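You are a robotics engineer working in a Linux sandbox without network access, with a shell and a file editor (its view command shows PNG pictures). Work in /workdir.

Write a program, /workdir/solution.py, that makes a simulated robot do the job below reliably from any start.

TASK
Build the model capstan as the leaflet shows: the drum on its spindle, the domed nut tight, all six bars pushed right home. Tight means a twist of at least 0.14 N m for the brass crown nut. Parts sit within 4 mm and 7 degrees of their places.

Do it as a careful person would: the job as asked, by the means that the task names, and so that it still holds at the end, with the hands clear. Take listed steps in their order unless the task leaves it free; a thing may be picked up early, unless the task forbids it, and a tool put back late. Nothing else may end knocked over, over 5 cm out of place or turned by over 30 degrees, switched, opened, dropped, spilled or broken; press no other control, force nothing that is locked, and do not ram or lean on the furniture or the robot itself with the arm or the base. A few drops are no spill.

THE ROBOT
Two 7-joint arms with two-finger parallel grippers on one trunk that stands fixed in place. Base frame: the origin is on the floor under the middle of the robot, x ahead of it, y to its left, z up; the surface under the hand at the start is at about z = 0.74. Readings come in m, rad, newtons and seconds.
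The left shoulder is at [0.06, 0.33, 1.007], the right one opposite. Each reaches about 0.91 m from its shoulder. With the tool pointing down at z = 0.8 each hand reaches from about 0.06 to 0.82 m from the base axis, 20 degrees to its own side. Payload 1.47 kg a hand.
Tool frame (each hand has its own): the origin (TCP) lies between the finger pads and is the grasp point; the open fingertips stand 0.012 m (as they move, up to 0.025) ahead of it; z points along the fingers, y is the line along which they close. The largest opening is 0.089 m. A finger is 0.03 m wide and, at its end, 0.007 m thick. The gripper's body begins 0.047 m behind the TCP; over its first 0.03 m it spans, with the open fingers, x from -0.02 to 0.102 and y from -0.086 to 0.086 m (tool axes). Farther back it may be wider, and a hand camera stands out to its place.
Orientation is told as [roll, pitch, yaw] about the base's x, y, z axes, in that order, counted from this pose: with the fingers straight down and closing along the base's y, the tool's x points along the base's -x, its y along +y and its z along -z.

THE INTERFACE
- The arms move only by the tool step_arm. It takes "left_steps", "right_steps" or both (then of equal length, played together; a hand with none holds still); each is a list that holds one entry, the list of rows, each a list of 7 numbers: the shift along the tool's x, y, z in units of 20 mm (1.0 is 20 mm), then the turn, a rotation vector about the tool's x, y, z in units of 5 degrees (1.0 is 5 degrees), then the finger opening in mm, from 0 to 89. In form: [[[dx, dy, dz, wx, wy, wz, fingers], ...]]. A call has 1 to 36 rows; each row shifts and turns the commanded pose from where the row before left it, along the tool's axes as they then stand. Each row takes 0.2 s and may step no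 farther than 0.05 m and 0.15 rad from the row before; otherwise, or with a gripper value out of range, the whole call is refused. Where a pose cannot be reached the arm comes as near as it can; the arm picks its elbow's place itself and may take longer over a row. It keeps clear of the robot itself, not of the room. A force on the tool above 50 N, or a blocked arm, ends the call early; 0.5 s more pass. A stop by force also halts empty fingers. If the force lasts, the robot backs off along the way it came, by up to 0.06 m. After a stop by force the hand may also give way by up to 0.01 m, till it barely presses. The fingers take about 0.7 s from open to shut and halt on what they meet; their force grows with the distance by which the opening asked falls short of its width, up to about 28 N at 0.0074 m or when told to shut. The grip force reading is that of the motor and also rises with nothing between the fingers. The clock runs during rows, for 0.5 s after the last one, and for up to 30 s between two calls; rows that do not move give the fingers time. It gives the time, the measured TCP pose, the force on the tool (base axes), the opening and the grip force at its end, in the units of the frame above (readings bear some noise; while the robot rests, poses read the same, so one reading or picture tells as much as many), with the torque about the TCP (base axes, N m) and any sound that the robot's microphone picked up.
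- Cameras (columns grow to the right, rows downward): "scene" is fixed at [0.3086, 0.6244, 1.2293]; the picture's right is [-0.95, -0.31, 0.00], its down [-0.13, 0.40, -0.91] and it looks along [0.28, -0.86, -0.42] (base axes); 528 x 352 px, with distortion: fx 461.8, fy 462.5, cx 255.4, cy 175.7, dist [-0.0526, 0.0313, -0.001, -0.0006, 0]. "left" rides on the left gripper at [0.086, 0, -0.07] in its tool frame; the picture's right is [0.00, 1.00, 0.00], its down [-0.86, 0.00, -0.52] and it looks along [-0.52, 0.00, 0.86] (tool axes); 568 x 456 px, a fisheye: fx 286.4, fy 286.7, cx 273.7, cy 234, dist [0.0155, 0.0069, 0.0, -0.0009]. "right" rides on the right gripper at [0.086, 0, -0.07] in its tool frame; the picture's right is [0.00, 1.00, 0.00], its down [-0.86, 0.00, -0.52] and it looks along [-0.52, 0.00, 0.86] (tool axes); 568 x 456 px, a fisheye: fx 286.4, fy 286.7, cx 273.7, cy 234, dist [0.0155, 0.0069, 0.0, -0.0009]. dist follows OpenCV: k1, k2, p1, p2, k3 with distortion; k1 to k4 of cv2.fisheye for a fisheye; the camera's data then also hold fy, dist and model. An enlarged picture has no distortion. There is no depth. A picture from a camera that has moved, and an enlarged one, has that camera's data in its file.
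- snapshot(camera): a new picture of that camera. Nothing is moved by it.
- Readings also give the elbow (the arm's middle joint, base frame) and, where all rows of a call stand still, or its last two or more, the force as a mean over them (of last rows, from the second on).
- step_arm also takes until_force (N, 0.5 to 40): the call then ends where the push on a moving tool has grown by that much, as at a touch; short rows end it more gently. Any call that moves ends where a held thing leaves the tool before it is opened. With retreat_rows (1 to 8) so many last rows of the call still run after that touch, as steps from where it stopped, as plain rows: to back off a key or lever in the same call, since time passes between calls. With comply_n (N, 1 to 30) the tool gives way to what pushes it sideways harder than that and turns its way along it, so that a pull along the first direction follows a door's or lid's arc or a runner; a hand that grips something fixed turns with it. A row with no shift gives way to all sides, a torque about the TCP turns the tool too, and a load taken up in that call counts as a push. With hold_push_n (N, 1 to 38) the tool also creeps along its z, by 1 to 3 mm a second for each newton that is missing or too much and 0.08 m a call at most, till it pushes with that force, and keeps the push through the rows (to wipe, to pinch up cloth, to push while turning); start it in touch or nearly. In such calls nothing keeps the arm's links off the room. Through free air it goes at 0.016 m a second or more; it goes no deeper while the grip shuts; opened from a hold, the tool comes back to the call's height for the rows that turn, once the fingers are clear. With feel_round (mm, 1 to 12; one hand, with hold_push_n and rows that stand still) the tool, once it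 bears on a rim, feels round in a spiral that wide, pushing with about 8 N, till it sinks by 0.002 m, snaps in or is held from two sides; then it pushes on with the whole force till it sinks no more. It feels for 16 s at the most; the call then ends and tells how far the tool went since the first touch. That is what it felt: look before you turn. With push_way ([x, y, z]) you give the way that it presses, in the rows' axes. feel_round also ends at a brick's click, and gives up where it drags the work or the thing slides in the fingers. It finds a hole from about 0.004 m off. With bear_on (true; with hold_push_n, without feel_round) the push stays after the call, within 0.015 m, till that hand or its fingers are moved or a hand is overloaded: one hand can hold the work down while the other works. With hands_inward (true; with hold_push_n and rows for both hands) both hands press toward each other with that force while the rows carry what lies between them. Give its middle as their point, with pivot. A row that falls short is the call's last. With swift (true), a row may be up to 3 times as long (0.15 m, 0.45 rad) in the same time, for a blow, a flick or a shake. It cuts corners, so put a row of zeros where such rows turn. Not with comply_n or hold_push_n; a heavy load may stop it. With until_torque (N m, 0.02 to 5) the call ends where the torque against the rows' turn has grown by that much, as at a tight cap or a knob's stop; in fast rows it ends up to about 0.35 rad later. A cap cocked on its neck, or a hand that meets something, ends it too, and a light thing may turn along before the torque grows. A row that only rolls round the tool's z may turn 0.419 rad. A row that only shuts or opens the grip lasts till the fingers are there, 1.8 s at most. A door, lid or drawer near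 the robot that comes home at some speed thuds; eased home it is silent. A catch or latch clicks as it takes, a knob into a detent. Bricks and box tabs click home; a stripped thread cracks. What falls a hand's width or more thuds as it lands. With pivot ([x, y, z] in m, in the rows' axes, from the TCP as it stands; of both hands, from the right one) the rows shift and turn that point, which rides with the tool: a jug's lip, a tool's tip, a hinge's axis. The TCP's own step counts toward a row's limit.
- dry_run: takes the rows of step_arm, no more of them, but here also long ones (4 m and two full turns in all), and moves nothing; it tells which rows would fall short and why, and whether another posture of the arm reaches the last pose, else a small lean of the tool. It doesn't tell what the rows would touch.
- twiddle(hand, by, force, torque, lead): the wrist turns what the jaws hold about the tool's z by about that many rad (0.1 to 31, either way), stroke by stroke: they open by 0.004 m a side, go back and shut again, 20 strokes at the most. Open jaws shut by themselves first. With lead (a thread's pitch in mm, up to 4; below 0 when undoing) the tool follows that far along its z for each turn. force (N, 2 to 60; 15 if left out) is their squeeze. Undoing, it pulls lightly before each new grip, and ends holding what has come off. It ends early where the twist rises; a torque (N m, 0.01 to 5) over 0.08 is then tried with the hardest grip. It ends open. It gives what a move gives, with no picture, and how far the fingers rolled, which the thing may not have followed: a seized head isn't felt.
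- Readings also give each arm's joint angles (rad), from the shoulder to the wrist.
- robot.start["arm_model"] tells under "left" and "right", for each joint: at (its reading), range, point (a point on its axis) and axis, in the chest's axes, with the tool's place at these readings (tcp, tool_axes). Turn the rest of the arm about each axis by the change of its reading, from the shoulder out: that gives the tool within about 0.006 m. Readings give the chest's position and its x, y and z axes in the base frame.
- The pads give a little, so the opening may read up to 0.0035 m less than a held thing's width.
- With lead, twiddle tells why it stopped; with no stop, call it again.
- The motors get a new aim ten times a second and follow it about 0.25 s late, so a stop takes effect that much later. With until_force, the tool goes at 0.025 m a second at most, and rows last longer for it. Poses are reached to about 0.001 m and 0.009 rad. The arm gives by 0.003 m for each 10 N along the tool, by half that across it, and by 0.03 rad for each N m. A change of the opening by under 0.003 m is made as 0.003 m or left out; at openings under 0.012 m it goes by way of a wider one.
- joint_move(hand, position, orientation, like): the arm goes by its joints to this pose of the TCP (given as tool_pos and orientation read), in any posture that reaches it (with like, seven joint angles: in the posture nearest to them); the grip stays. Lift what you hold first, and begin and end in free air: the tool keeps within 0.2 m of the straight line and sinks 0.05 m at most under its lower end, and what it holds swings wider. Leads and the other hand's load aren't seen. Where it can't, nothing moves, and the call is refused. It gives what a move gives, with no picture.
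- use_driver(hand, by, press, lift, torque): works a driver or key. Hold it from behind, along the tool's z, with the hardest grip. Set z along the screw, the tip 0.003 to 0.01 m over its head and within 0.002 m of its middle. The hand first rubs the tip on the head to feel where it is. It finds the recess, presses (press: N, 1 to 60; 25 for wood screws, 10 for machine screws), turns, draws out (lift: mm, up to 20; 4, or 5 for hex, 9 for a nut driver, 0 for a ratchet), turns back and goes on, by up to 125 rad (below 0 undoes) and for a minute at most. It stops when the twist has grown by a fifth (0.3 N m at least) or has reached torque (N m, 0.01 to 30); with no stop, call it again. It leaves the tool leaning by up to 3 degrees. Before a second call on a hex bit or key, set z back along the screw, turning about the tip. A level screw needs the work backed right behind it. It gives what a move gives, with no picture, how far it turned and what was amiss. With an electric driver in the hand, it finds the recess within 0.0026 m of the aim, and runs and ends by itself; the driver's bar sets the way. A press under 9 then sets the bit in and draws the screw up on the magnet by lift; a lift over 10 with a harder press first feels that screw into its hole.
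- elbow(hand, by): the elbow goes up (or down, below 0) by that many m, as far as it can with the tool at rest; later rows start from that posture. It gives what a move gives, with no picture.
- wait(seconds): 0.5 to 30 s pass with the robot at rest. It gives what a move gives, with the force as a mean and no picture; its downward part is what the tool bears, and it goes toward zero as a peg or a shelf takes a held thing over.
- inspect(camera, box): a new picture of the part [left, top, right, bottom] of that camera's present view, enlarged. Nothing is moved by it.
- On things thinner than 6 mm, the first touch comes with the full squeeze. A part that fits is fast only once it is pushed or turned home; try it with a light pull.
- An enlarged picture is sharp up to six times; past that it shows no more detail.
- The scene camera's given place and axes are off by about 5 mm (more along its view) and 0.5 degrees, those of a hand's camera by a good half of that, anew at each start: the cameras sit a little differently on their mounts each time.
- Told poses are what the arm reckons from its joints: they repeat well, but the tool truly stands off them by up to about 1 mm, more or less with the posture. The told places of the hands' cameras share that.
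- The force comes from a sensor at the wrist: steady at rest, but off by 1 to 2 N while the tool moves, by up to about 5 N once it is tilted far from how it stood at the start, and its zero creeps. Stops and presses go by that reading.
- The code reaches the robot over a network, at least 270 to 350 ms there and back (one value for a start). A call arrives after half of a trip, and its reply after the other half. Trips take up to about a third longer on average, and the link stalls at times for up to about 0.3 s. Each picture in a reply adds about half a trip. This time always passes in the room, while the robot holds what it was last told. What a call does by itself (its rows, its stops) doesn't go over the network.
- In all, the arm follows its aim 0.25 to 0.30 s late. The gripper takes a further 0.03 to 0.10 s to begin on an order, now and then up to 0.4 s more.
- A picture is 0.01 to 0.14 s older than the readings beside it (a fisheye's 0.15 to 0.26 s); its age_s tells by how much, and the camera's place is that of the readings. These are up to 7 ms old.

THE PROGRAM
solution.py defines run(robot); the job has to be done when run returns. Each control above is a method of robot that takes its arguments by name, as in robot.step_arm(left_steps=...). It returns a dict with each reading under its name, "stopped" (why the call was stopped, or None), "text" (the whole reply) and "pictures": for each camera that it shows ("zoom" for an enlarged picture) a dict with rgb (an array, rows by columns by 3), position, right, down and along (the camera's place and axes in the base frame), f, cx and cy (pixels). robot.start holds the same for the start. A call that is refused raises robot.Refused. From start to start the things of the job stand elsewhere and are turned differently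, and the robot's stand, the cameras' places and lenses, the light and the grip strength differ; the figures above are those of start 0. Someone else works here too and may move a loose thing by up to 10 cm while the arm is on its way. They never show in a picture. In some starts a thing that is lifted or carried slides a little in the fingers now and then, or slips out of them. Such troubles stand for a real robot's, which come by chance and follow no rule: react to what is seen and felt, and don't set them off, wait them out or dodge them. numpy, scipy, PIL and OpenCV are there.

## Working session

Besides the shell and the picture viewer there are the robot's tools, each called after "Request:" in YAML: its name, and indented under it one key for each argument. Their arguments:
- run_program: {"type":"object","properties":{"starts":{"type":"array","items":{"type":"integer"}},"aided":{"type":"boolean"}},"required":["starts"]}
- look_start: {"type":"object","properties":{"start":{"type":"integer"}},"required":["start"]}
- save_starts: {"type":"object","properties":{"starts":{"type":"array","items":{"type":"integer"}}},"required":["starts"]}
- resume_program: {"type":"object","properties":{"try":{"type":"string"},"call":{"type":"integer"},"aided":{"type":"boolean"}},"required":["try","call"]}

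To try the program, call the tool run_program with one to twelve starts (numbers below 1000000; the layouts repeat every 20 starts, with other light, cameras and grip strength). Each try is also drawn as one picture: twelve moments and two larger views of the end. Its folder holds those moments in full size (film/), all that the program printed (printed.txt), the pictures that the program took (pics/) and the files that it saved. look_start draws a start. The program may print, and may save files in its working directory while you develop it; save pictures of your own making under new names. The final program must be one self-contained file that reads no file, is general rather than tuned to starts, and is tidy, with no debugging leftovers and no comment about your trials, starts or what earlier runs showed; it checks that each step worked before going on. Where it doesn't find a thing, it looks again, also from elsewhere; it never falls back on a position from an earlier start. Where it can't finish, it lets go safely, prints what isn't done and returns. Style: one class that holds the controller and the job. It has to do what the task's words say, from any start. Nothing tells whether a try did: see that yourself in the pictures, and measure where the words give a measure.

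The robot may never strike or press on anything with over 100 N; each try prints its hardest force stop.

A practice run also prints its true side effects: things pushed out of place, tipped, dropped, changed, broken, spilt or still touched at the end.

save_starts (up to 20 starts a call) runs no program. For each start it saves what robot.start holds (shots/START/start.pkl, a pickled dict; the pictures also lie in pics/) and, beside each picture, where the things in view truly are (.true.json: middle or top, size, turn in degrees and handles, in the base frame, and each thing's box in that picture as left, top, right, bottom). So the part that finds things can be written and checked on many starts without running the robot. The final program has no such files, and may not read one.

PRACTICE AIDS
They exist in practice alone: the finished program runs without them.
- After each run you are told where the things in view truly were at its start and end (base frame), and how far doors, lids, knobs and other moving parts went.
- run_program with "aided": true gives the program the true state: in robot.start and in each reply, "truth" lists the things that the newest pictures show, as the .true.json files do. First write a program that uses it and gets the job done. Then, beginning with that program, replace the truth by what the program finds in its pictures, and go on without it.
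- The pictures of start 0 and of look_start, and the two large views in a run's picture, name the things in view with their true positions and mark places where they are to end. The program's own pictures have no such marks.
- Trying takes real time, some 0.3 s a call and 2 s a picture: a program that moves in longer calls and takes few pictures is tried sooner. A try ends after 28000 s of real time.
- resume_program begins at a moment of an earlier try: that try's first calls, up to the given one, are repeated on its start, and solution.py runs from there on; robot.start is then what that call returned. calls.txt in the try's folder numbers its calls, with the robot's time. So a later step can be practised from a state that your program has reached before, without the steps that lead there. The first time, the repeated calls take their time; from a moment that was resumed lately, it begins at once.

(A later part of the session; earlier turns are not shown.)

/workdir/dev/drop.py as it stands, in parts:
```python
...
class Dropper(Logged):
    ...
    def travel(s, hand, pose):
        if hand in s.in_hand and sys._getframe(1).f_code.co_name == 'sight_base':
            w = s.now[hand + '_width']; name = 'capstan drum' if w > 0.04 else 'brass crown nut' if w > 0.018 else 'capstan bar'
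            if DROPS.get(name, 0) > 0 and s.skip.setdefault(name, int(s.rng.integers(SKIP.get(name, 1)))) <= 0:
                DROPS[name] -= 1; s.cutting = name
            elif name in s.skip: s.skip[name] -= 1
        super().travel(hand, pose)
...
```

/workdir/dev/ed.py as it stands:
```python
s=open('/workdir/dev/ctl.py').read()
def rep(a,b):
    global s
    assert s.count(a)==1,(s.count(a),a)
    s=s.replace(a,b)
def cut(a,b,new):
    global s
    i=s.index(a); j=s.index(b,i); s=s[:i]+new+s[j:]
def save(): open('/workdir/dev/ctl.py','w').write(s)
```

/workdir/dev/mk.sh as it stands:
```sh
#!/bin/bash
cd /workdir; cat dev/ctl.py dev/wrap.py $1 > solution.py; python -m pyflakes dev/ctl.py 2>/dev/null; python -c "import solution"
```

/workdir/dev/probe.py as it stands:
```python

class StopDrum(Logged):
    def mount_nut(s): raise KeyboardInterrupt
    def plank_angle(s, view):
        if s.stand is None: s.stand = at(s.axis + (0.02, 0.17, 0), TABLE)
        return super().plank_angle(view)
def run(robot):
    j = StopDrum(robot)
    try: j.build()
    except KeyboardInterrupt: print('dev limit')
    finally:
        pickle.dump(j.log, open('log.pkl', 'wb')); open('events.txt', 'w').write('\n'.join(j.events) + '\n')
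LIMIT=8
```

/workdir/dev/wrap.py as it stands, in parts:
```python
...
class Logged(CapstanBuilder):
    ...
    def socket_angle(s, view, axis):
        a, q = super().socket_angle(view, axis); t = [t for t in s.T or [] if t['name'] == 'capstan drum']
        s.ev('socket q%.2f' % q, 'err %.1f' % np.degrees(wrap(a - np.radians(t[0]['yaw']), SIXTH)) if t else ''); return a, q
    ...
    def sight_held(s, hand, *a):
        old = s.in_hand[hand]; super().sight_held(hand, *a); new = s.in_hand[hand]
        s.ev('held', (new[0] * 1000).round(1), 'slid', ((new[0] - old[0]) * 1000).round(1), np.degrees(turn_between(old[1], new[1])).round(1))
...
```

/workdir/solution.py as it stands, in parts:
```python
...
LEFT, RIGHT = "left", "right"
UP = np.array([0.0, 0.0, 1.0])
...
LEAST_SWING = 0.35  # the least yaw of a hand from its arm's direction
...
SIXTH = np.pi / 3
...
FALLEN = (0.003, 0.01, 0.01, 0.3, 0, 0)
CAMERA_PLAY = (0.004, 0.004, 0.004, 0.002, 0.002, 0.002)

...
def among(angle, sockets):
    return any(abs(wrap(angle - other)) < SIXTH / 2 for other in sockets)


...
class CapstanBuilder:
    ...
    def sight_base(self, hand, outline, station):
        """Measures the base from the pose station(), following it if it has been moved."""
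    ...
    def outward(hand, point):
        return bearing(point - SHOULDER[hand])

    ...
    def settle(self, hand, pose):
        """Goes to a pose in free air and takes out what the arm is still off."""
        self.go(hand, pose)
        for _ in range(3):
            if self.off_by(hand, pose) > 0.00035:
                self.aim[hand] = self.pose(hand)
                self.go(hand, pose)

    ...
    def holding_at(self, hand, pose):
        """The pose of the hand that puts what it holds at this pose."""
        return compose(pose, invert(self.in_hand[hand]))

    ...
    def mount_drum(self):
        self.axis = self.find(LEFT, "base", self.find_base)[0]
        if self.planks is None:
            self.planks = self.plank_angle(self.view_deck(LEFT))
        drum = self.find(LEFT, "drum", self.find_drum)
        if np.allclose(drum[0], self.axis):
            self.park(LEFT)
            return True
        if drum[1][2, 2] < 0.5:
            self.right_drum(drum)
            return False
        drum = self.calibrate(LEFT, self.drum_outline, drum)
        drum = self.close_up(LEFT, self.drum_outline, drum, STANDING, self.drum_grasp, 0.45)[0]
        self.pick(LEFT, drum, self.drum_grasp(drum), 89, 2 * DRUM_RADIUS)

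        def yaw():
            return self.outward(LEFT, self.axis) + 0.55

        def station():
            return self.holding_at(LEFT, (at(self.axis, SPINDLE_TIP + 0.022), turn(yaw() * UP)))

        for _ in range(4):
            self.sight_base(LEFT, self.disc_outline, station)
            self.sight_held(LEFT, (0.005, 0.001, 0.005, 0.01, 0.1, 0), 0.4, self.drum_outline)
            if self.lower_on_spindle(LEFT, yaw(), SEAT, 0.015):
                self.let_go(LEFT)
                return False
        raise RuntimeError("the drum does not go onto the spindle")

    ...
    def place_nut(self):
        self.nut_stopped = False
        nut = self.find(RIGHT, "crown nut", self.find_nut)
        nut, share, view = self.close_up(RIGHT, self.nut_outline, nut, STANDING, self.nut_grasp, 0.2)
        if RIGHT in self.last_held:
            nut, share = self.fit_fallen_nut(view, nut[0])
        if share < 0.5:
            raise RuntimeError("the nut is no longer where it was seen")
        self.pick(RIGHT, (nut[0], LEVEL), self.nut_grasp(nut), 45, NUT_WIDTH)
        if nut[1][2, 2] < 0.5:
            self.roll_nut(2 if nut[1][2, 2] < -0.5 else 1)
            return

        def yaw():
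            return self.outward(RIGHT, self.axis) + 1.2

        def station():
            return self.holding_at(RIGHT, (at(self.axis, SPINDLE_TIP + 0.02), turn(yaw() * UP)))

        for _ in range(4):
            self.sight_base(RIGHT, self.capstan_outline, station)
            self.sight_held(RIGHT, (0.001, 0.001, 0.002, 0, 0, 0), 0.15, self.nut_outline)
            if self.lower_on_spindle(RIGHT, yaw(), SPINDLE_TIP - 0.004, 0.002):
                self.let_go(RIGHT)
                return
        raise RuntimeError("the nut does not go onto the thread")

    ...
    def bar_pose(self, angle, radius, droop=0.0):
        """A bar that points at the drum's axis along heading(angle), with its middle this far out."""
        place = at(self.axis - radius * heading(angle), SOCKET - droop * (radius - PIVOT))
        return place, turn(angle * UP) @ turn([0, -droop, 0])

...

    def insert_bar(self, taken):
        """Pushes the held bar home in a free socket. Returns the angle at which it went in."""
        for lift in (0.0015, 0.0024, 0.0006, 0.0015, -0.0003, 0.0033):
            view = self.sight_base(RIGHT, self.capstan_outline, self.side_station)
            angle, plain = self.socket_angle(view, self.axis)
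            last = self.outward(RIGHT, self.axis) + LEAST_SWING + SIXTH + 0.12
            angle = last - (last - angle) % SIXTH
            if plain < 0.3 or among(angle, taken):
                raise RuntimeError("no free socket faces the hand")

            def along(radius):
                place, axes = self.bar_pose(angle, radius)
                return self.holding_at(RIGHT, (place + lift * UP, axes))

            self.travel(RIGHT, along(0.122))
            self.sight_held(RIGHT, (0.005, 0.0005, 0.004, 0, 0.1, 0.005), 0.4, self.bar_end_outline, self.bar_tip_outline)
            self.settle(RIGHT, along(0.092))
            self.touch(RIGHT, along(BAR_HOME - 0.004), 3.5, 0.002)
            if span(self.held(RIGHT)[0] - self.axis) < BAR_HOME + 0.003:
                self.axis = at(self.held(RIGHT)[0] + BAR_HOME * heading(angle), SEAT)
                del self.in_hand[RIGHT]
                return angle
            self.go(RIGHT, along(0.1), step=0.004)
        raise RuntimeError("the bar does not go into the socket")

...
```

View /workdir/dev/a.png

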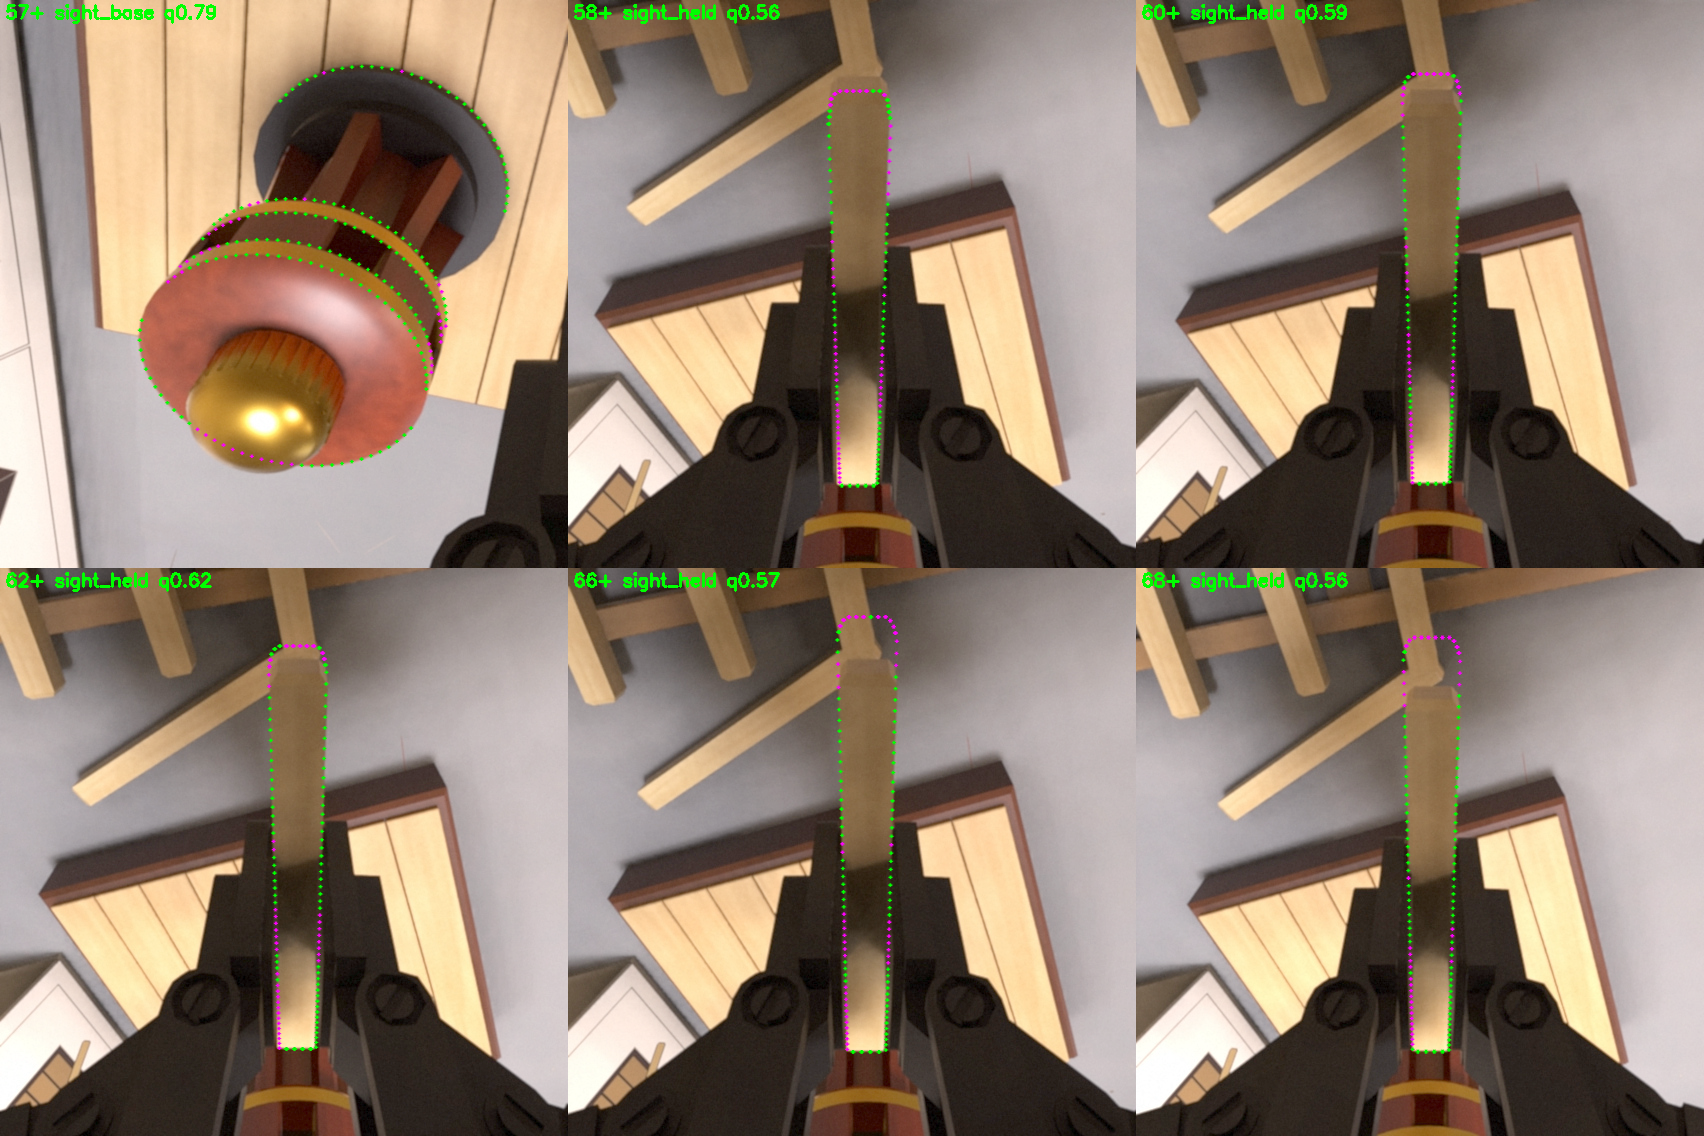

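```bash
cd /workdir/dev; python - <<'E'
from ed import *
cut('''    def insert_bar(self, taken):''','''            self.settle(RIGHT, along(0.092))''','''    def insert_bar(self, taken):
        """Pushes the held bar home in a free socket. Returns the angle at which it went in.

        After a miss it aims at another height, and sights the bar against another background.
        """
        for lift, aside in zip((0.0015, 0.0024, 0.0006, 0.0015, -0.0003, 0.0033), (0, 0, 0.15, 0.3, 0.15, 0.3)):
            view = self.sight_base(RIGHT, self.capstan_outline, self.side_station)
            angle, plain = self.socket_angle(view, self.axis)
            last = self.outward(RIGHT, self.axis) + LEAST_SWING + SIXTH + 0.12
            angle = last - (last - angle) % SIXTH
            if plain < 0.3 or among(angle, taken):
                raise RuntimeError("no free socket faces the hand")

            def along(radius, swing=0.0):
                place, axes = self.bar_pose(angle + swing, radius)
                return self.holding_at(RIGHT, (place + lift * UP, axes))

            self.travel(RIGHT, along(0.122, aside))
            self.sight_held(RIGHT, GRIPPED_BAR, 0.4, self.bar_end_outline, self.bar_tip_outline)
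''')
rep('''CAMERA_PLAY =''','''GRIPPED_DRUM = (0.005, 0.001, 0.005, 0.01, 0.1, 0)
GRIPPED_NUT = (0.001, 0.001, 0.002, 0, 0, 0)
GRIPPED_BAR = (0.005, 0.0005, 0.004, 0, 0.1, 0.005)
CAMERA_PLAY =''')
rep('self.sight_held(LEFT, (0.005, 0.001, 0.005, 0.01, 0.1, 0), 0.4','self.sight_held(LEFT, GRIPPED_DRUM, 0.4')
rep('self.sight_held(RIGHT, (0.001, 0.001, 0.002, 0, 0, 0), 0.15','self.sight_held(RIGHT, GRIPPED_NUT, 0.15')
save()
E
cd /workdir; cat dev/drop.py > dev/probe.py; echo "DROPS={'capstan drum':1,'brass crown nut':1,'capstan bar':2}; SKIP={'capstan bar':5}; WHERE=(0.05,0.7); STOP=False; SEED=1; LIMIT=16" >> dev/probe.py; dev/mk.sh dev/probe.py
```

```text
(no output)
```

Request:
run_program:
  starts: [320,321,322,323,324,325,326,327,328,329]
  aided: true

```text
start 320: the program ran to its end; ended at 1482 s after 581 calls; force stops 0; side effects: none; picture: runs/069_start320/film.png
truly, at the start (base frame, m): planked capstan base middle [0.51, -0.052, 0.798], turned -93.0 degrees; capstan drum middle [0.552, 0.103, 0.778], turned -97.0 degrees; capstan bar middle [0.554, -0.316, 0.757], turned -77.0 degrees; capstan bar middle [0.595, -0.308, 0.757], turned -82.0 degrees; capstan bar middle [0.636, -0.3, 0.757], turned -78.0 degrees; capstan bar middle [0.677, -0.292, 0.757], turned -76.0 degrees; capstan bar middle [0.719, -0.285, 0.757], turned -81.0 degrees; capstan bar middle [0.76, -0.277, 0.757], turned -79.0 degrees; brass crown nut middle [0.504, -0.181, 0.748], turned 45.0 degrees; orange funnel middle [0.508, 0.26, 0.761], turned -90.0 degrees; brass thumb nut middle [0.573, 0.26, 0.748], turned 90.0 degrees; brass thumb nut middle [0.635, 0.26, 0.748], turned 90.0 degrees; capstan leaflet middle [0.806, 0.026, 0.873], turned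 -93.0 degrees; towing winch middle [0.441, 0.335, 0.753], turned -96.0 degrees; ballast bar middle [0.503, 0.335, 0.748], turned -93.0 degrees; bar rest middle [0.657, -0.296, 0.746], turned -79.0 degrees
truly, at the end (base frame, m): planked capstan base middle [0.478, -0.028, 0.798], turned -94.0 degrees; capstan drum middle [0.478, -0.027, 0.807], turned 25.0 degrees; capstan bar middle [0.484, 0.039, 0.83], turned 85.0 degrees; capstan bar middle [0.534, -0.065, 0.83], turned -34.0 degrees; capstan bar middle [0.472, -0.093, 0.83], turned -96.0 degrees; capstan bar middle [0.538, 0.001, 0.83], turned 25.0 degrees; capstan bar middle [0.424, 0.012, 0.83], turned 144.0 degrees; capstan bar middle [0.418, -0.056, 0.83], turned -155.0 degrees; brass crown nut middle [0.478, -0.028, 0.854], turned 64.0 degrees; towing winch middle [0.441, 0.335, 0.753], turned -96.0 degrees; bar rest middle [0.657, -0.296, 0.746], turned -79.0 degrees; green tugboat deck middle [0.411, 0.562, 0.754], turned -90.0 degrees; ballast bar middle [0.503, 0.335, 0.748], turned -93.0 degrees; orange funnel middle [0.508, 0.26, 0.761], turned -90.0 degrees; ballast bar middle [0.553, 0.335, 0.748], turned -87.0 degrees; open tugboat hull middle [0.568, 0.561, 0.788], turned -90.0 degrees
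DROP capstan drum from [0.51  0.016 0.88 ] (0.065 off axis) -> ([0.509, 0.185, 0.768], 'tilt', 88, 'moved 0.169 axis 0.235')
drum on the spindle: dropped on purpose
drum on the spindle: the part slipped out of the fingers
drum on the spindle: stopped in row 8 (left hand): the held thing left the tool; the commanded pose is now the measured one
letting go: the part slipped out of the fingers
drum on the spindle: the left hand did not get where it was sent
DROP brass crown nut from [ 0.49  -0.179  0.88 ] (0.153 off axis) -> ([0.498, -0.178, 0.748], 'tilt', 0, 'moved 0.008 axis 0.152')
nut tight: dropped on purpose
DROP capstan bar from [ 0.426 -0.305  0.885] (0.283 off axis) -> ([0.467, -0.308, 0.745], 'tilt', 0, 'moved 0.041 axis 0.282')
six bars home: dropped on purpose
DROP capstan bar from [ 0.437 -0.308  0.88 ] (0.284 off axis) -> ([0.469, -0.308, 0.745], 'tilt', 0, 'moved 0.032 axis 0.281')
six bars home: dropped on purpose
six bars home: the part slipped out of the fingers
six bars home: the part slipped out of the fingers
the capstan is built

start 321: the program ran to its end; ended at 787 s after 300 calls; force stops 0; side effects: none; picture: runs/069_start321/film.png
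truly, at the start (base frame, m): planked capstan base middle [0.679, -0.045, 0.798], turned -93.0 degrees; capstan drum middle [0.663, 0.158, 0.778], turned 46.0 degrees; capstan bar middle [0.493, -0.256, 0.757], turned -87.0 degrees; capstan bar middle [0.535, -0.255, 0.757], turned -92.0 degrees; capstan bar middle [0.577, -0.255, 0.757], turned -88.0 degrees; capstan bar middle [0.619, -0.254, 0.757], turned -86.0 degrees; capstan bar middle [0.661, -0.253, 0.757], turned -91.0 degrees; capstan bar middle [0.703, -0.253, 0.757], turned -89.0 degrees; brass crown nut middle [0.487, -0.093, 0.748], turned 43.0 degrees; safety goggles middle [0.2, -0.65, 0.987], turned -180.0 degrees; bar rest middle [0.598, -0.254, 0.746], turned -89.0 degrees
truly, at the end (base frame, m): planked capstan base middle [0.679, -0.045, 0.798], turned -93.0 degrees; capstan drum middle [0.679, -0.045, 0.807], turned 39.0 degrees; capstan bar middle [0.493, -0.256, 0.757], turned -87.0 degrees; capstan bar middle [0.535, -0.255, 0.757], turned -92.0 degrees; capstan bar middle [0.577, -0.255, 0.757], turned -88.0 degrees; capstan bar middle [0.619, -0.254, 0.757], turned -86.0 degrees; capstan bar middle [0.661, -0.253, 0.757], turned -91.0 degrees; capstan bar middle [0.703, -0.253, 0.757], turned -89.0 degrees; brass crown nut middle [0.566, 0.006, 0.753], turned -21.0 degrees; bar rest middle [0.598, -0.254, 0.746], turned -89.0 degrees; towing winch middle [0.491, 0.385, 0.753], turned -96.0 degrees; orange funnel middle [0.558, 0.31, 0.761], turned -90.0 degrees; green tugboat deck middle [0.461, 0.612, 0.754], turned -90.0 degrees; ballast bar middle [0.603, 0.385, 0.748], turned -87.0 degrees; brass thumb nut middle [0.623, 0.31, 0.748], turned 90.0 degrees; blue rudder servo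 middle [0.658, 0.385, 0.754], turned -80.0 degrees
DROP capstan drum from [0.664 0.156 0.88 ] (0.205 off axis) -> ([0.671, 0.159, 0.778], 'tilt', 0, 'moved 0.008 axis 0.207')
drum on the spindle: dropped on purpose
nut tight: the part is no longer where it was seen
DROP brass crown nut from [ 0.653 -0.045  0.88 ] (0.025 off axis) -> ([0.566, 0.006, 0.753], 'tilt', 90, 'moved 0.101 axis 0.124')
nut tight: dropped on purpose
nut tight: the nut is no longer where it was seen
nut tight: the nut is no longer where it was seen
nut tight: the nut is no longer where it was seen
nut tight: the nut is no longer where it was seen
nut tight: the nut is no longer where it was seen
nut tight: the nut is no longer where it was seen
nut tight: the nut is no longer where it was seen
nut tight: the nut is no longer where it was seen
nut tight: the nut is no longer where it was seen
nut tight: the nut is no longer where it was seen
nut tight: the nut is no longer where it was seen
nut tight: the nut is no longer where it was seen
nut tight: the nut is no longer where it was seen
dev limit

start 322: the program ran to its end; ended at 1030 s after 419 calls; force stops 0; side effects: none; picture: runs/069_start322/film.png
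truly, at the start (base frame, m): planked capstan base middle [0.64, -0.025, 0.798], turned -141.0 degrees; capstan drum middle [0.672, 0.155, 0.778], turned -60.0 degrees; capstan bar middle [0.52, -0.299, 0.757], turned -73.0 degrees; capstan bar middle [0.561, -0.288, 0.757], turned -78.0 degrees; capstan bar middle [0.601, -0.276, 0.757], turned -74.0 degrees; capstan bar middle [0.642, -0.265, 0.757], turned -72.0 degrees; capstan bar middle [0.682, -0.254, 0.757], turned -77.0 degrees; capstan bar middle [0.723, -0.243, 0.757], turned -75.0 degrees; brass crown nut middle [0.473, 0.059, 0.748], turned 148.0 degrees; orange funnel middle [0.558, 0.31, 0.761], turned -90.0 degrees; brass thumb nut middle [0.623, 0.31, 0.748], turned 90.0 degrees; safety goggles middle [0.2, -0.65, 0.987], turned -180.0 degrees; bar rest middle [0.622, -0.271, 0.746], turned -75.0 degrees; towing winch middle [0.491, 0.385, 0.753], turned -96.0 degrees; ballast bar middle [0.553, 0.385, 0.748], turned -93.0 degrees; brass thumb nut middle [0.685, 0.31, 0.748], turned 90.0 degrees
truly, at the end (base frame, m): planked capstan base middle [0.64, -0.026, 0.798], turned -141.0 degrees; capstan drum middle [0.64, -0.025, 0.807], turned -22.0 degrees; capstan bar middle [0.702, -0.049, 0.83], turned -21.0 degrees; capstan bar middle [0.692, 0.017, 0.83], turned 39.0 degrees; capstan bar middle [0.578, -0.002, 0.83], turned 159.0 degrees; capstan bar middle [0.629, 0.041, 0.83], turned 99.0 degrees; capstan bar middle [0.587, -0.066, 0.83], turned -143.0 degrees; capstan bar middle [0.649, -0.091, 0.83], turned -82.0 degrees; brass crown nut middle [0.64, -0.026, 0.854], turned 79.0 degrees; bar rest middle [0.622, -0.271, 0.746], turned -75.0 degrees; towing winch middle [0.491, 0.385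, 0.753], turned -96.0 degrees; ballast bar middle [0.553, 0.385, 0.748], turned -93.0 degrees; orange funnel middle [0.558, 0.31, 0.761], turned -90.0 degrees; green tugboat deck middle [0.461, 0.612, 0.754], turned -90.0 degrees; ballast bar middle [0.603, 0.385, 0.748], turned -87.0 degrees; brass thumb nut middle [0.623, 0.31, 0.748], turned 90.0 degrees
DROP capstan drum from [0.671 0.153 0.875] (0.184 off axis) -> ([0.671, 0.157, 0.778], 'tilt', 0, 'moved 0.004 axis 0.188')
drum on the spindle: dropped on purpose
DROP brass crown nut from [0.473 0.06  0.88 ] (0.187 off axis) -> ([0.456, 0.058, 0.748], 'tilt', 0, 'moved 0.017 axis 0.201')
nut tight: dropped on purpose
nut tight: the part is no longer where it was seen
DROP capstan bar from [ 0.682 -0.255  0.879] (0.234 off axis) -> None
six bars home: dropped on purpose
DROP capstan bar from [ 0.683 -0.255  0.88 ] (0.234 off axis) -> None
six bars home: dropped on purpose
the capstan is built

start 323: the program ran to its end; ended at 1018 s after 413 calls; force stops 0; side effects: none; picture: runs/069_start323/film.png
truly, at the start (base frame, m): planked capstan base middle [0.547, -0.03, 0.798], turned -23.0 degrees; capstan drum middle [0.468, 0.185, 0.778], turned 47.0 degrees; capstan bar middle [0.403, -0.21, 0.757], turned -108.0 degrees; capstan bar middle [0.442, -0.225, 0.757], turned -113.0 degrees; capstan bar middle [0.481, -0.24, 0.757], turned -109.0 degrees; capstan bar middle [0.521, -0.254, 0.757], turned -107.0 degrees; capstan bar middle [0.56, -0.269, 0.757], turned -112.0 degrees; capstan bar middle [0.6, -0.283, 0.757], turned -110.0 degrees; brass crown nut middle [0.385, -0.082, 0.748], turned 138.0 degrees; bar rest middle [0.501, -0.247, 0.746], turned -110.0 degrees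; safety goggles middle [0.15, -0.65, 0.987], turned -180.0 degrees; orange funnel middle [0.508, 0.31, 0.761], turned -90.0 degrees
truly, at the end (base frame, m): planked capstan base middle [0.546, -0.03, 0.798], turned -23.0 degrees; capstan drum middle [0.546, -0.029, 0.807], turned 98.0 degrees; capstan bar middle [0.494, -0.07, 0.83], turned -142.0 degrees; capstan bar middle [0.555, -0.095, 0.83], turned -82.0 degrees; capstan bar middle [0.597, 0.013, 0.83], turned 40.0 degrees; capstan bar middle [0.484, -0.006, 0.83], turned 159.0 degrees; capstan bar middle [0.535, 0.036, 0.83], turned 100.0 degrees; capstan bar middle [0.609, -0.053, 0.83], turned -20.0 degrees; brass crown nut middle [0.546, -0.03, 0.854], turned 124.0 degrees; towing winch middle [0.441, 0.385, 0.753], turned -96.0 degrees; bar rest middle [0.501, -0.246, 0.746], turned -111.0 degrees; orange funnel middle [0.508, 0.31, 0.761], turned -90.0 degrees; green tugboat deck middle [0.411, 0.612, 0.754], turned -90.0 degrees; ballast bar middle [0.553, 0.385, 0.748], turned -87.0 degrees; brass thumb nut middle [0.573, 0.31, 0.748], turned 90.0 degrees; blue rudder servo middle [0.608, 0.385, 0.754], turned -80.0 degrees
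DROP capstan drum from [0.467 0.186 0.875] (0.231 off axis) -> ([0.468, 0.186, 0.778], 'tilt', 0, 'moved 0.001 axis 0.231')
drum on the spindle: dropped on purpose
DROP brass crown nut from [ 0.504 -0.029  0.88 ] (0.041 off axis) -> ([0.391, -0.031, 0.748], 'tilt', 0, 'moved 0.113 axis 0.154')
nut tight: dropped on purpose
DROP capstan bar from [ 0.44  -0.089  0.885] (0.120 off axis) -> ([0.435, -0.163, 0.754], 'tilt', 10, 'moved 0.074 axis 0.173')
six bars home: dropped on purpose
DROP capstan bar from [ 0.48  -0.234  0.88 ] (0.215 off axis) -> ([0.435, -0.163, 0.754], 'tilt', 10, 'moved 0.084 axis 0.173')
six bars home: dropped on purpose
six bars home: the fingers met something on their way in
the capstan is built

start 324: the program ran to its end; ended at 1077 s after 467 calls; force stops 0; side effects: none; picture: runs/069_start324/film.png
truly, at the start (base frame, m): planked capstan base middle [0.645, -0.122, 0.798], turned 80.0 degrees; capstan drum middle [0.661, 0.088, 0.778], turned -113.0 degrees; capstan bar middle [0.453, -0.395, 0.757], turned -62.0 degrees; capstan bar middle [0.491, -0.377, 0.757], turned -67.0 degrees; capstan bar middle [0.529, -0.359, 0.757], turned -63.0 degrees; capstan bar middle [0.567, -0.341, 0.757], turned -61.0 degrees; capstan bar middle [0.604, -0.322, 0.757], turned -66.0 degrees; capstan bar middle [0.642, -0.304, 0.757], turned -64.0 degrees; brass crown nut middle [0.435, -0.154, 0.748], turned 35.0 degrees; orange funnel middle [0.558, 0.21, 0.761], turned -90.0 degrees; brass thumb nut middle [0.623, 0.21, 0.748], turned 90.0 degrees; brass thumb nut middle [0.685, 0.21, 0.748], turned 90.0 degrees; ballast bar middle [0.553, 0.285, 0.748], turned -93.0 degrees; safety goggles middle [0.2, -0.75,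 0.987], turned -180.0 degrees; ballast bar middle [0.603, 0.285, 0.748], turned -87.0 degrees; towing winch middle [0.491, 0.285, 0.753], turned -96.0 degrees
truly, at the end (base frame, m): planked capstan base middle [0.644, -0.122, 0.798], turned 80.0 degrees; capstan drum middle [0.644, -0.122, 0.807], turned -100.0 degrees; capstan bar middle [0.582, -0.146, 0.83], turned -159.0 degrees; capstan bar middle [0.696, -0.165, 0.83], turned -40.0 degrees; capstan bar middle [0.707, -0.099, 0.83], turned 20.0 degrees; capstan bar middle [0.655, -0.056, 0.83], turned 81.0 degrees; capstan bar middle [0.592, -0.08, 0.83], turned 142.0 degrees; capstan bar middle [0.633, -0.187, 0.83], turned -100.0 degrees; brass crown nut middle [0.644, -0.122, 0.854], turned 29.0 degrees; bar rest middle [0.548, -0.35, 0.746], turned -64.0 degrees; towing winch middle [0.491, 0.285, 0.753], turned -96.0 degrees; ballast bar middle [0.553, 0.285, 0.748], turned -93.0 degrees; open tugboat hull middle [0.618, 0.512, 0.788], turned -90.0 degrees; orange funnel middle [0.558, 0.21, 0.761], turned -90.0 degrees; ballast bar middle [0.603, 0.285, 0.748], turned -87.0 degrees; blue rudder servo middle [0.658, 0.285, 0.754], turned -80.0 degrees
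DROP capstan drum from [ 0.646 -0.07   0.88 ] (0.054 off axis) -> ([0.711, 0.086, 0.768], 'tilt', 88, 'moved 0.169 axis 0.221')
drum on the spindle: dropped on purpose
DROP brass crown nut from [ 0.434 -0.155  0.875] (0.212 off axis) -> ([0.434, -0.154, 0.748], 'tilt', 0, 'moved 0.001 axis 0.212')
nut tight: dropped on purpose
DROP capstan bar from [ 0.527 -0.359  0.88 ] (0.263 off axis) -> None
six bars home: dropped on purpose
DROP capstan bar from [ 0.527 -0.361  0.88 ] (0.265 off axis) -> None
six bars home: dropped on purpose
the capstan is built

start 325: the program ran to its end; ended at 830 s after 638 calls; force stops 0; side effects: none; picture: runs/069_start325/film.png
truly, at the start (base frame, m): planked capstan base middle [0.456, 0.025, 0.798], turned 92.0 degrees; capstan drum middle [0.444, 0.178, 0.778], turned -67.0 degrees; capstan bar middle [0.388, -0.189, 0.757], turned -87.0 degrees; capstan bar middle [0.43, -0.188, 0.757], turned -92.0 degrees; capstan bar middle [0.472, -0.187, 0.757], turned -88.0 degrees; capstan bar middle [0.514, -0.186, 0.757], turned -86.0 degrees; capstan bar middle [0.556, -0.185, 0.757], turned -91.0 degrees; capstan bar middle [0.598, -0.184, 0.757], turned -89.0 degrees; brass crown nut middle [0.295, -0.192, 0.748], turned 12.0 degrees; bar rest middle [0.493, -0.186, 0.746], turned -89.0 degrees; safety goggles middle [0.1, -0.65, 0.987], turned 180.0 degrees; orange funnel middle [0.458, 0.31, 0.761], turned -90.0 degrees
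truly, at the end (base frame, m): planked capstan base middle [0.456, 0.025, 0.798], turned 92.0 degrees; capstan drum middle [0.456, 0.025, 0.807], turned -88.0 degrees; capstan bar middle [0.388, -0.189, 0.757], turned -87.0 degrees; capstan bar middle [0.43, -0.188, 0.757], turned -92.0 degrees; capstan bar middle [0.472, -0.187, 0.757], turned -88.0 degrees; capstan bar middle [0.514, -0.186, 0.757], turned -86.0 degrees; capstan bar middle [0.556, -0.185, 0.757], turned -91.0 degrees; capstan bar middle [0.598, -0.184, 0.757], turned -89.0 degrees; brass crown nut middle [0.273, -0.018, 0.748], turned -92.0 degrees; towing winch middle [0.391, 0.385, 0.753], turned -96.0 degrees; ballast bar middle [0.453, 0.385, 0.748], turned -93.0 degrees; orange funnel middle [0.458, 0.31, 0.761], turned -90.0 degrees; bar rest middle [0.493, -0.186, 0.746], turned -89.0 degrees; ballast bar middle [0.503, 0.385, 0.748], turned -87.0 degrees; blue rudder servo middle [0.558, 0.385, 0.754], turned -80.0 degrees; brass thumb nut middle [0.523, 0.31, 0.748], turned 90.0 degrees
DROP capstan drum from [0.444 0.178 0.875] (0.156 off axis) -> ([0.444, 0.179, 0.778], 'tilt', 0, 'moved 0.001 axis 0.157')
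drum on the spindle: dropped on purpose
drum on the spindle: the part is no longer where it was seen
DROP brass crown nut from [0.314 0.025 0.88 ] (0.143 off axis) -> ([0.273, -0.018, 0.748], 'tilt', 180, 'moved 0.059 axis 0.189')
nut tight: dropped on purpose
nut tight: the crown nut is not in sight
nut tight: the crown nut is not in sight
nut tight: the crown nut is not in sight
nut tight: the crown nut is not in sight
nut tight: the crown nut is not in sight
nut tight: the crown nut is not in sight
nut tight: the crown nut is not in sight
nut tight: the crown nut is not in sight
nut tight: the crown nut is not in sight
nut tight: the crown nut is not in sight
nut tight: the crown nut is not in sight
nut tight: the crown nut is not in sight
nut tight: the crown nut is not in sight
dev limit

start 326: the program ran to its end; ended at 1070 s after 451 calls; force stops 0; side effects: none; picture: runs/069_start326/film.png
truly, at the start (base frame, m): planked capstan base middle [0.631, -0.075, 0.798], turned -63.0 degrees; capstan drum middle [0.577, 0.109, 0.778], turned -55.0 degrees; capstan bar middle [0.442, -0.271, 0.757], turned -112.0 degrees; capstan bar middle [0.48, -0.288, 0.757], turned -117.0 degrees; capstan bar middle [0.518, -0.305, 0.757], turned -113.0 degrees; capstan bar middle [0.557, -0.323, 0.757], turned -111.0 degrees; capstan bar middle [0.595, -0.34, 0.757], turned -116.0 degrees; capstan bar middle [0.633, -0.357, 0.757], turned -114.0 degrees; brass crown nut middle [0.445, -0.098, 0.748], turned -147.0 degrees; bar rest middle [0.538, -0.314, 0.746], turned -114.0 degrees; safety goggles middle [0.2, -0.7, 0.987], turned -180.0 degrees; orange funnel middle [0.558, 0.26, 0.761], turned -90.0 degrees; brass thumb nut middle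 [0.623, 0.26, 0.748], turned 90.0 degrees; towing winch middle [0.491, 0.335, 0.753], turned -96.0 degrees; ballast bar middle [0.553, 0.335, 0.748], turned -93.0 degrees; brass thumb nut middle [0.685, 0.26, 0.748], turned 90.0 degrees
truly, at the end (base frame, m): planked capstan base middle [0.633, -0.074, 0.798], turned -63.0 degrees; capstan drum middle [0.632, -0.075, 0.807], turned -63.0 degrees; capstan bar middle [0.667, -0.018, 0.83], turned 58.0 degrees; capstan bar middle [0.699, -0.077, 0.83], turned -2.0 degrees; capstan bar middle [0.664, -0.133, 0.83], turned -61.0 degrees; capstan bar middle [0.603, -0.015, 0.83], turned 117.0 degrees; capstan bar middle [0.596, -0.131, 0.83], turned 57.0 degrees; capstan bar middle [0.565, -0.07, 0.83], turned 175.0 degrees; brass crown nut middle [0.633, -0.074, 0.854], turned -100.0 degrees; bar rest middle [0.537, -0.314, 0.746], turned -114.0 degrees; towing winch middle [0.491, 0.335, 0.753], turned -96.0 degrees; green tugboat deck middle [0.461, 0.562, 0.754], turned -90.0 degrees; orange funnel middle [0.558, 0.26, 0.761], turned -90.0 degrees; ballast bar middle [0.603, 0.335, 0.748], turned -87.0 degrees; open tugboat hull middle [0.618, 0.562, 0.788], turned -90.0 degrees; blue rudder servo middle [0.658, 0.335, 0.754], turned -80.0 degrees
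DROP capstan drum from [0.577 0.109 0.874] (0.193 off axis) -> ([0.58, 0.11, 0.778], 'tilt', 0, 'moved 0.003 axis 0.193')
drum on the spindle: dropped on purpose
DROP brass crown nut from [ 0.447 -0.097  0.874] (0.187 off axis) -> ([0.448, -0.097, 0.748], 'tilt', 0, 'moved 0.001 axis 0.185')
nut tight: dropped on purpose
nut tight: the part is no longer where it was seen
DROP capstan bar from [ 0.592 -0.339  0.88 ] (0.268 off axis) -> None
six bars home: dropped on purpose
DROP capstan bar from [ 0.569 -0.206  0.885] (0.147 off axis) -> ([0.652, -0.396, 0.745], 'tilt', 90, 'moved 0.208 axis 0.323')
six bars home: dropped on purpose
six bars home: the fingers met something on their way in
six bars home: the fingers met something on their way in
the capstan is built

start 327: the program ran to its end; ended at 1291 s after 538 calls; force stops 0; side effects: none; picture: runs/069_start327/film.png
truly, at the start (base frame, m): planked capstan base middle [0.58, -0.008, 0.798], turned -144.0 degrees; capstan drum middle [0.52, 0.163, 0.778], turned -89.0 degrees; capstan bar middle [0.467, -0.265, 0.757], turned -73.0 degrees; capstan bar middle [0.508, -0.254, 0.757], turned -78.0 degrees; capstan bar middle [0.548, -0.244, 0.757], turned -74.0 degrees; capstan bar middle [0.589, -0.233, 0.757], turned -72.0 degrees; capstan bar middle [0.629, -0.222, 0.757], turned -77.0 degrees; capstan bar middle [0.67, -0.211, 0.757], turned -75.0 degrees; brass crown nut middle [0.42, -0.035, 0.748], turned 82.0 degrees; orange funnel middle [0.508, 0.31, 0.761], turned -90.0 degrees; brass thumb nut middle [0.573, 0.31, 0.748], turned 90.0 degrees; bar rest middle [0.569, -0.238, 0.746], turned -75.0 degrees; brass thumb nut middle [0.635, 0.31, 0.748], turned 90.0 degrees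; capstan leaflet middle [0.827, 0.035, 0.873], turned -85.0 degrees; ballast bar middle [0.503, 0.385, 0.748], turned -93.0 degrees; towing winch middle [0.441, 0.385, 0.753], turned -96.0 degrees
truly, at the end (base frame, m): planked capstan base middle [0.583, -0.006, 0.798], turned -144.0 degrees; capstan drum middle [0.582, -0.006, 0.807], turned -84.0 degrees; capstan bar middle [0.643, -0.033, 0.83], turned -24.0 degrees; capstan bar middle [0.577, 0.06, 0.83], turned 95.0 degrees; capstan bar middle [0.588, -0.072, 0.83], turned -86.0 degrees; capstan bar middle [0.636, 0.033, 0.83], turned 36.0 degrees; capstan bar middle [0.522, 0.022, 0.83], turned 156.0 degrees; capstan bar middle [0.529, -0.045, 0.83], turned -143.0 degrees; brass crown nut middle [0.583, -0.006, 0.854], turned -96.0 degrees; bar rest middle [0.568, -0.236, 0.746], turned -75.0 degrees; ballast bar middle [0.503, 0.385, 0.748], turned -93.0 degrees; orange funnel middle [0.508, 0.31, 0.761], turned -90.0 degrees; ballast bar middle [0.553, 0.385, 0.748], turned -87.0 degrees; brass thumb nut middle [0.573, 0.31, 0.748], turned 90.0 degrees; blue rudder servo middle [0.608, 0.385, 0.754], turned -80.0 degrees; brass thumb nut middle [0.635, 0.31, 0.748], turned 90.0 degrees
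DROP capstan drum from [0.521 0.017 0.881] (0.059 off axis) -> ([0.52, 0.17, 0.768], 'tilt', 88, 'moved 0.153 axis 0.181')
drum on the spindle: dropped on purpose
DROP brass crown nut from [ 0.542 -0.008  0.879] (0.039 off axis) -> ([0.435, -0.007, 0.748], 'tilt', 0, 'moved 0.107 axis 0.146')
nut tight: dropped on purpose
DROP capstan bar from [ 0.527 -0.083  0.885] (0.096 off axis) -> ([0.525, -0.196, 0.754], 'tilt', 10, 'moved 0.113 axis 0.199')
six bars home: dropped on purpose
six bars home: the fingers met something on their way in
DROP capstan bar from [ 0.672 -0.211  0.881] (0.223 off axis) -> ([0.525, -0.196, 0.754], 'tilt', 10, 'moved 0.148 axis 0.199')
six bars home: dropped on purpose
six bars home: the fingers met something on their way in
the capstan is built

start 328: the program ran to its end; ended at 1090 s after 457 calls; force stops 0; side effects: none; picture: runs/069_start328/film.png
truly, at the start (base frame, m): planked capstan base middle [0.601, -0.019, 0.798], turned -78.0 degrees; capstan drum middle [0.618, 0.153, 0.778], turned -61.0 degrees; capstan bar middle [0.5, -0.245, 0.757], turned -83.0 degrees; capstan bar middle [0.542, -0.242, 0.757], turned -88.0 degrees; capstan bar middle [0.584, -0.238, 0.757], turned -84.0 degrees; capstan bar middle [0.626, -0.235, 0.757], turned -82.0 degrees; capstan bar middle [0.668, -0.232, 0.757], turned -87.0 degrees; capstan bar middle [0.71, -0.228, 0.757], turned -85.0 degrees; brass crown nut middle [0.423, -0.132, 0.748], turned -28.0 degrees; bar rest middle [0.605, -0.237, 0.746], turned -85.0 degrees; orange funnel middle [0.508, 0.31, 0.761], turned -90.0 degrees
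truly, at the end (base frame, m): planked capstan base middle [0.601, -0.02, 0.798], turned -78.0 degrees; capstan drum middle [0.601, -0.02, 0.807], turned 41.0 degrees; capstan bar middle [0.65, 0.024, 0.83], turned 41.0 degrees; capstan bar middle [0.664, -0.042, 0.83], turned -19.0 degrees; capstan bar middle [0.587, 0.045, 0.83], turned 103.0 degrees; capstan bar middle [0.538, 0.001, 0.83], turned 162.0 degrees; capstan bar middle [0.613, -0.085, 0.83], turned -79.0 degrees; capstan bar middle [0.55, -0.063, 0.83], turned -139.0 degrees; brass crown nut middle [0.601, -0.02, 0.854], turned -25.0 degrees; towing winch middle [0.441, 0.385, 0.753], turned -96.0 degrees; bar rest middle [0.605, -0.237, 0.746], turned -85.0 degrees; ballast bar middle [0.503, 0.385, 0.748], turned -93.0 degrees; orange funnel middle [0.508, 0.31, 0.761], turned -90.0 degrees; green tugboat deck middle [0.411, 0.612, 0.754], turned -90.0 degrees; ballast bar middle [0.553, 0.385, 0.748], turned -87.0 degrees; brass thumb nut middle [0.573, 0.31, 0.748], turned 90.0 degrees
DROP capstan drum from [0.603 0.157 0.88 ] (0.176 off axis) -> ([0.68, 0.126, 0.768], 'tilt', 88, 'moved 0.083 axis 0.164')
drum on the spindle: dropped on purpose
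drum on the spindle: the part slipped out of the fingers
DROP brass crown nut from [ 0.422 -0.125  0.88 ] (0.208 off axis) -> ([0.413, -0.136, 0.748], 'tilt', 0, 'moved 0.014 axis 0.221')
nut tight: dropped on purpose
DROP capstan bar from [ 0.547 -0.232  0.884] (0.219 off axis) -> None
six bars home: dropped on purpose
DROP capstan bar from [ 0.543 -0.097  0.885] (0.097 off axis) -> None
six bars home: dropped on purpose
six bars home: the fingers met something on their way in
the capstan is built

start 329: the program ran to its end; ended at 1377 s after 547 calls; force stops 0; side effects: none; picture: runs/069_start329/film.png
truly, at the start (base frame, m): planked capstan base middle [0.709, -0.016, 0.798], turned -12.0 degrees; capstan drum middle [0.723, 0.191, 0.778], turned -93.0 degrees; capstan bar middle [0.548, -0.258, 0.757], turned -81.0 degrees; capstan bar middle [0.589, -0.253, 0.757], turned -86.0 degrees; capstan bar middle [0.631, -0.248, 0.757], turned -82.0 degrees; capstan bar middle [0.673, -0.243, 0.757], turned -80.0 degrees; capstan bar middle [0.714, -0.238, 0.757], turned -85.0 degrees; capstan bar middle [0.756, -0.233, 0.757], turned -83.0 degrees; brass crown nut middle [0.564, -0.054, 0.748], turned 58.0 degrees; safety goggles middle [0.25, -0.65, 0.987], turned -180.0 degrees; bar rest middle [0.652, -0.246, 0.746], turned -83.0 degrees
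truly, at the end (base frame, m): planked capstan base middle [0.693, -0.027, 0.798], turned -13.0 degrees; capstan drum middle [0.693, -0.027, 0.807], turned 46.0 degrees; capstan bar middle [0.738, 0.022, 0.83], turned 48.0 degrees; capstan bar middle [0.758, -0.042, 0.83], turned -12.0 degrees; capstan bar middle [0.646, -0.075, 0.83], turned -134.0 degrees; capstan bar middle [0.674, 0.036, 0.83], turned 107.0 degrees; capstan bar middle [0.629, -0.011, 0.83], turned 165.0 degrees; capstan bar middle [0.684, -0.233, 0.752], turned 156.0 degrees; brass crown nut middle [0.693, -0.027, 0.854], turned 165.0 degrees; bar rest middle [0.652, -0.246, 0.746], turned -83.0 degrees; towing winch middle [0.541, 0.385, 0.753], turned -96.0 degrees; ballast bar middle [0.603, 0.385, 0.748], turned -93.0 degrees; orange funnel middle [0.608, 0.31, 0.761], turned -90.0 degrees; ballast bar middle [0.653, 0.385, 0.748], turned -87.0 degrees; brass thumb nut middle [0.673, 0.31, 0.748], turned 90.0 degrees; safety goggles middle [0.25, -0.65, 0.987], turned -180.0 degrees
DROP capstan drum from [0.722 0.191 0.88 ] (0.208 off axis) -> ([0.796, 0.222, 0.768], 'tilt', 88, 'moved 0.080 axis 0.253')
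drum on the spindle: dropped on purpose
drum on the spindle: the left hand did not get where it was sent
letting go: the left hand did not get where it was sent
letting go: the left hand did not get where it was sent
letting go: the hand is too low for the arm to swing round
drum on the spindle: the part slipped out of the fingers
DROP brass crown nut from [ 0.563 -0.054  0.879] (0.134 off axis) -> ([0.563, -0.054, 0.748], 'tilt', 0, 'moved 0.000 axis 0.134')
nut tight: dropped on purpose
DROP capstan bar from [ 0.677 -0.234  0.883] (0.207 off axis) -> ([0.739, -0.239, 0.745], 'tilt', 0, 'moved 0.062 axis 0.216')
six bars home: dropped on purpose
DROP capstan bar from [ 0.629 -0.235  0.88 ] (0.217 off axis) -> ([0.684, -0.233, 0.752], 'tilt', 166, 'moved 0.055 axis 0.205')
six bars home: dropped on purpose
six bars home: what looked like a bar is none
six bars home: the fingers met something on their way in
six bars home: what looked like a bar is none
six bars home: what looked like a bar is none
six bars home: what looked like a bar is none
six bars home: what looked like a bar is none
six bars home: what looked like a bar is none
six bars home: what looked like a bar is none
six bars home: what looked like a bar is none
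six bars home: what looked like a bar is none
dev limit
```

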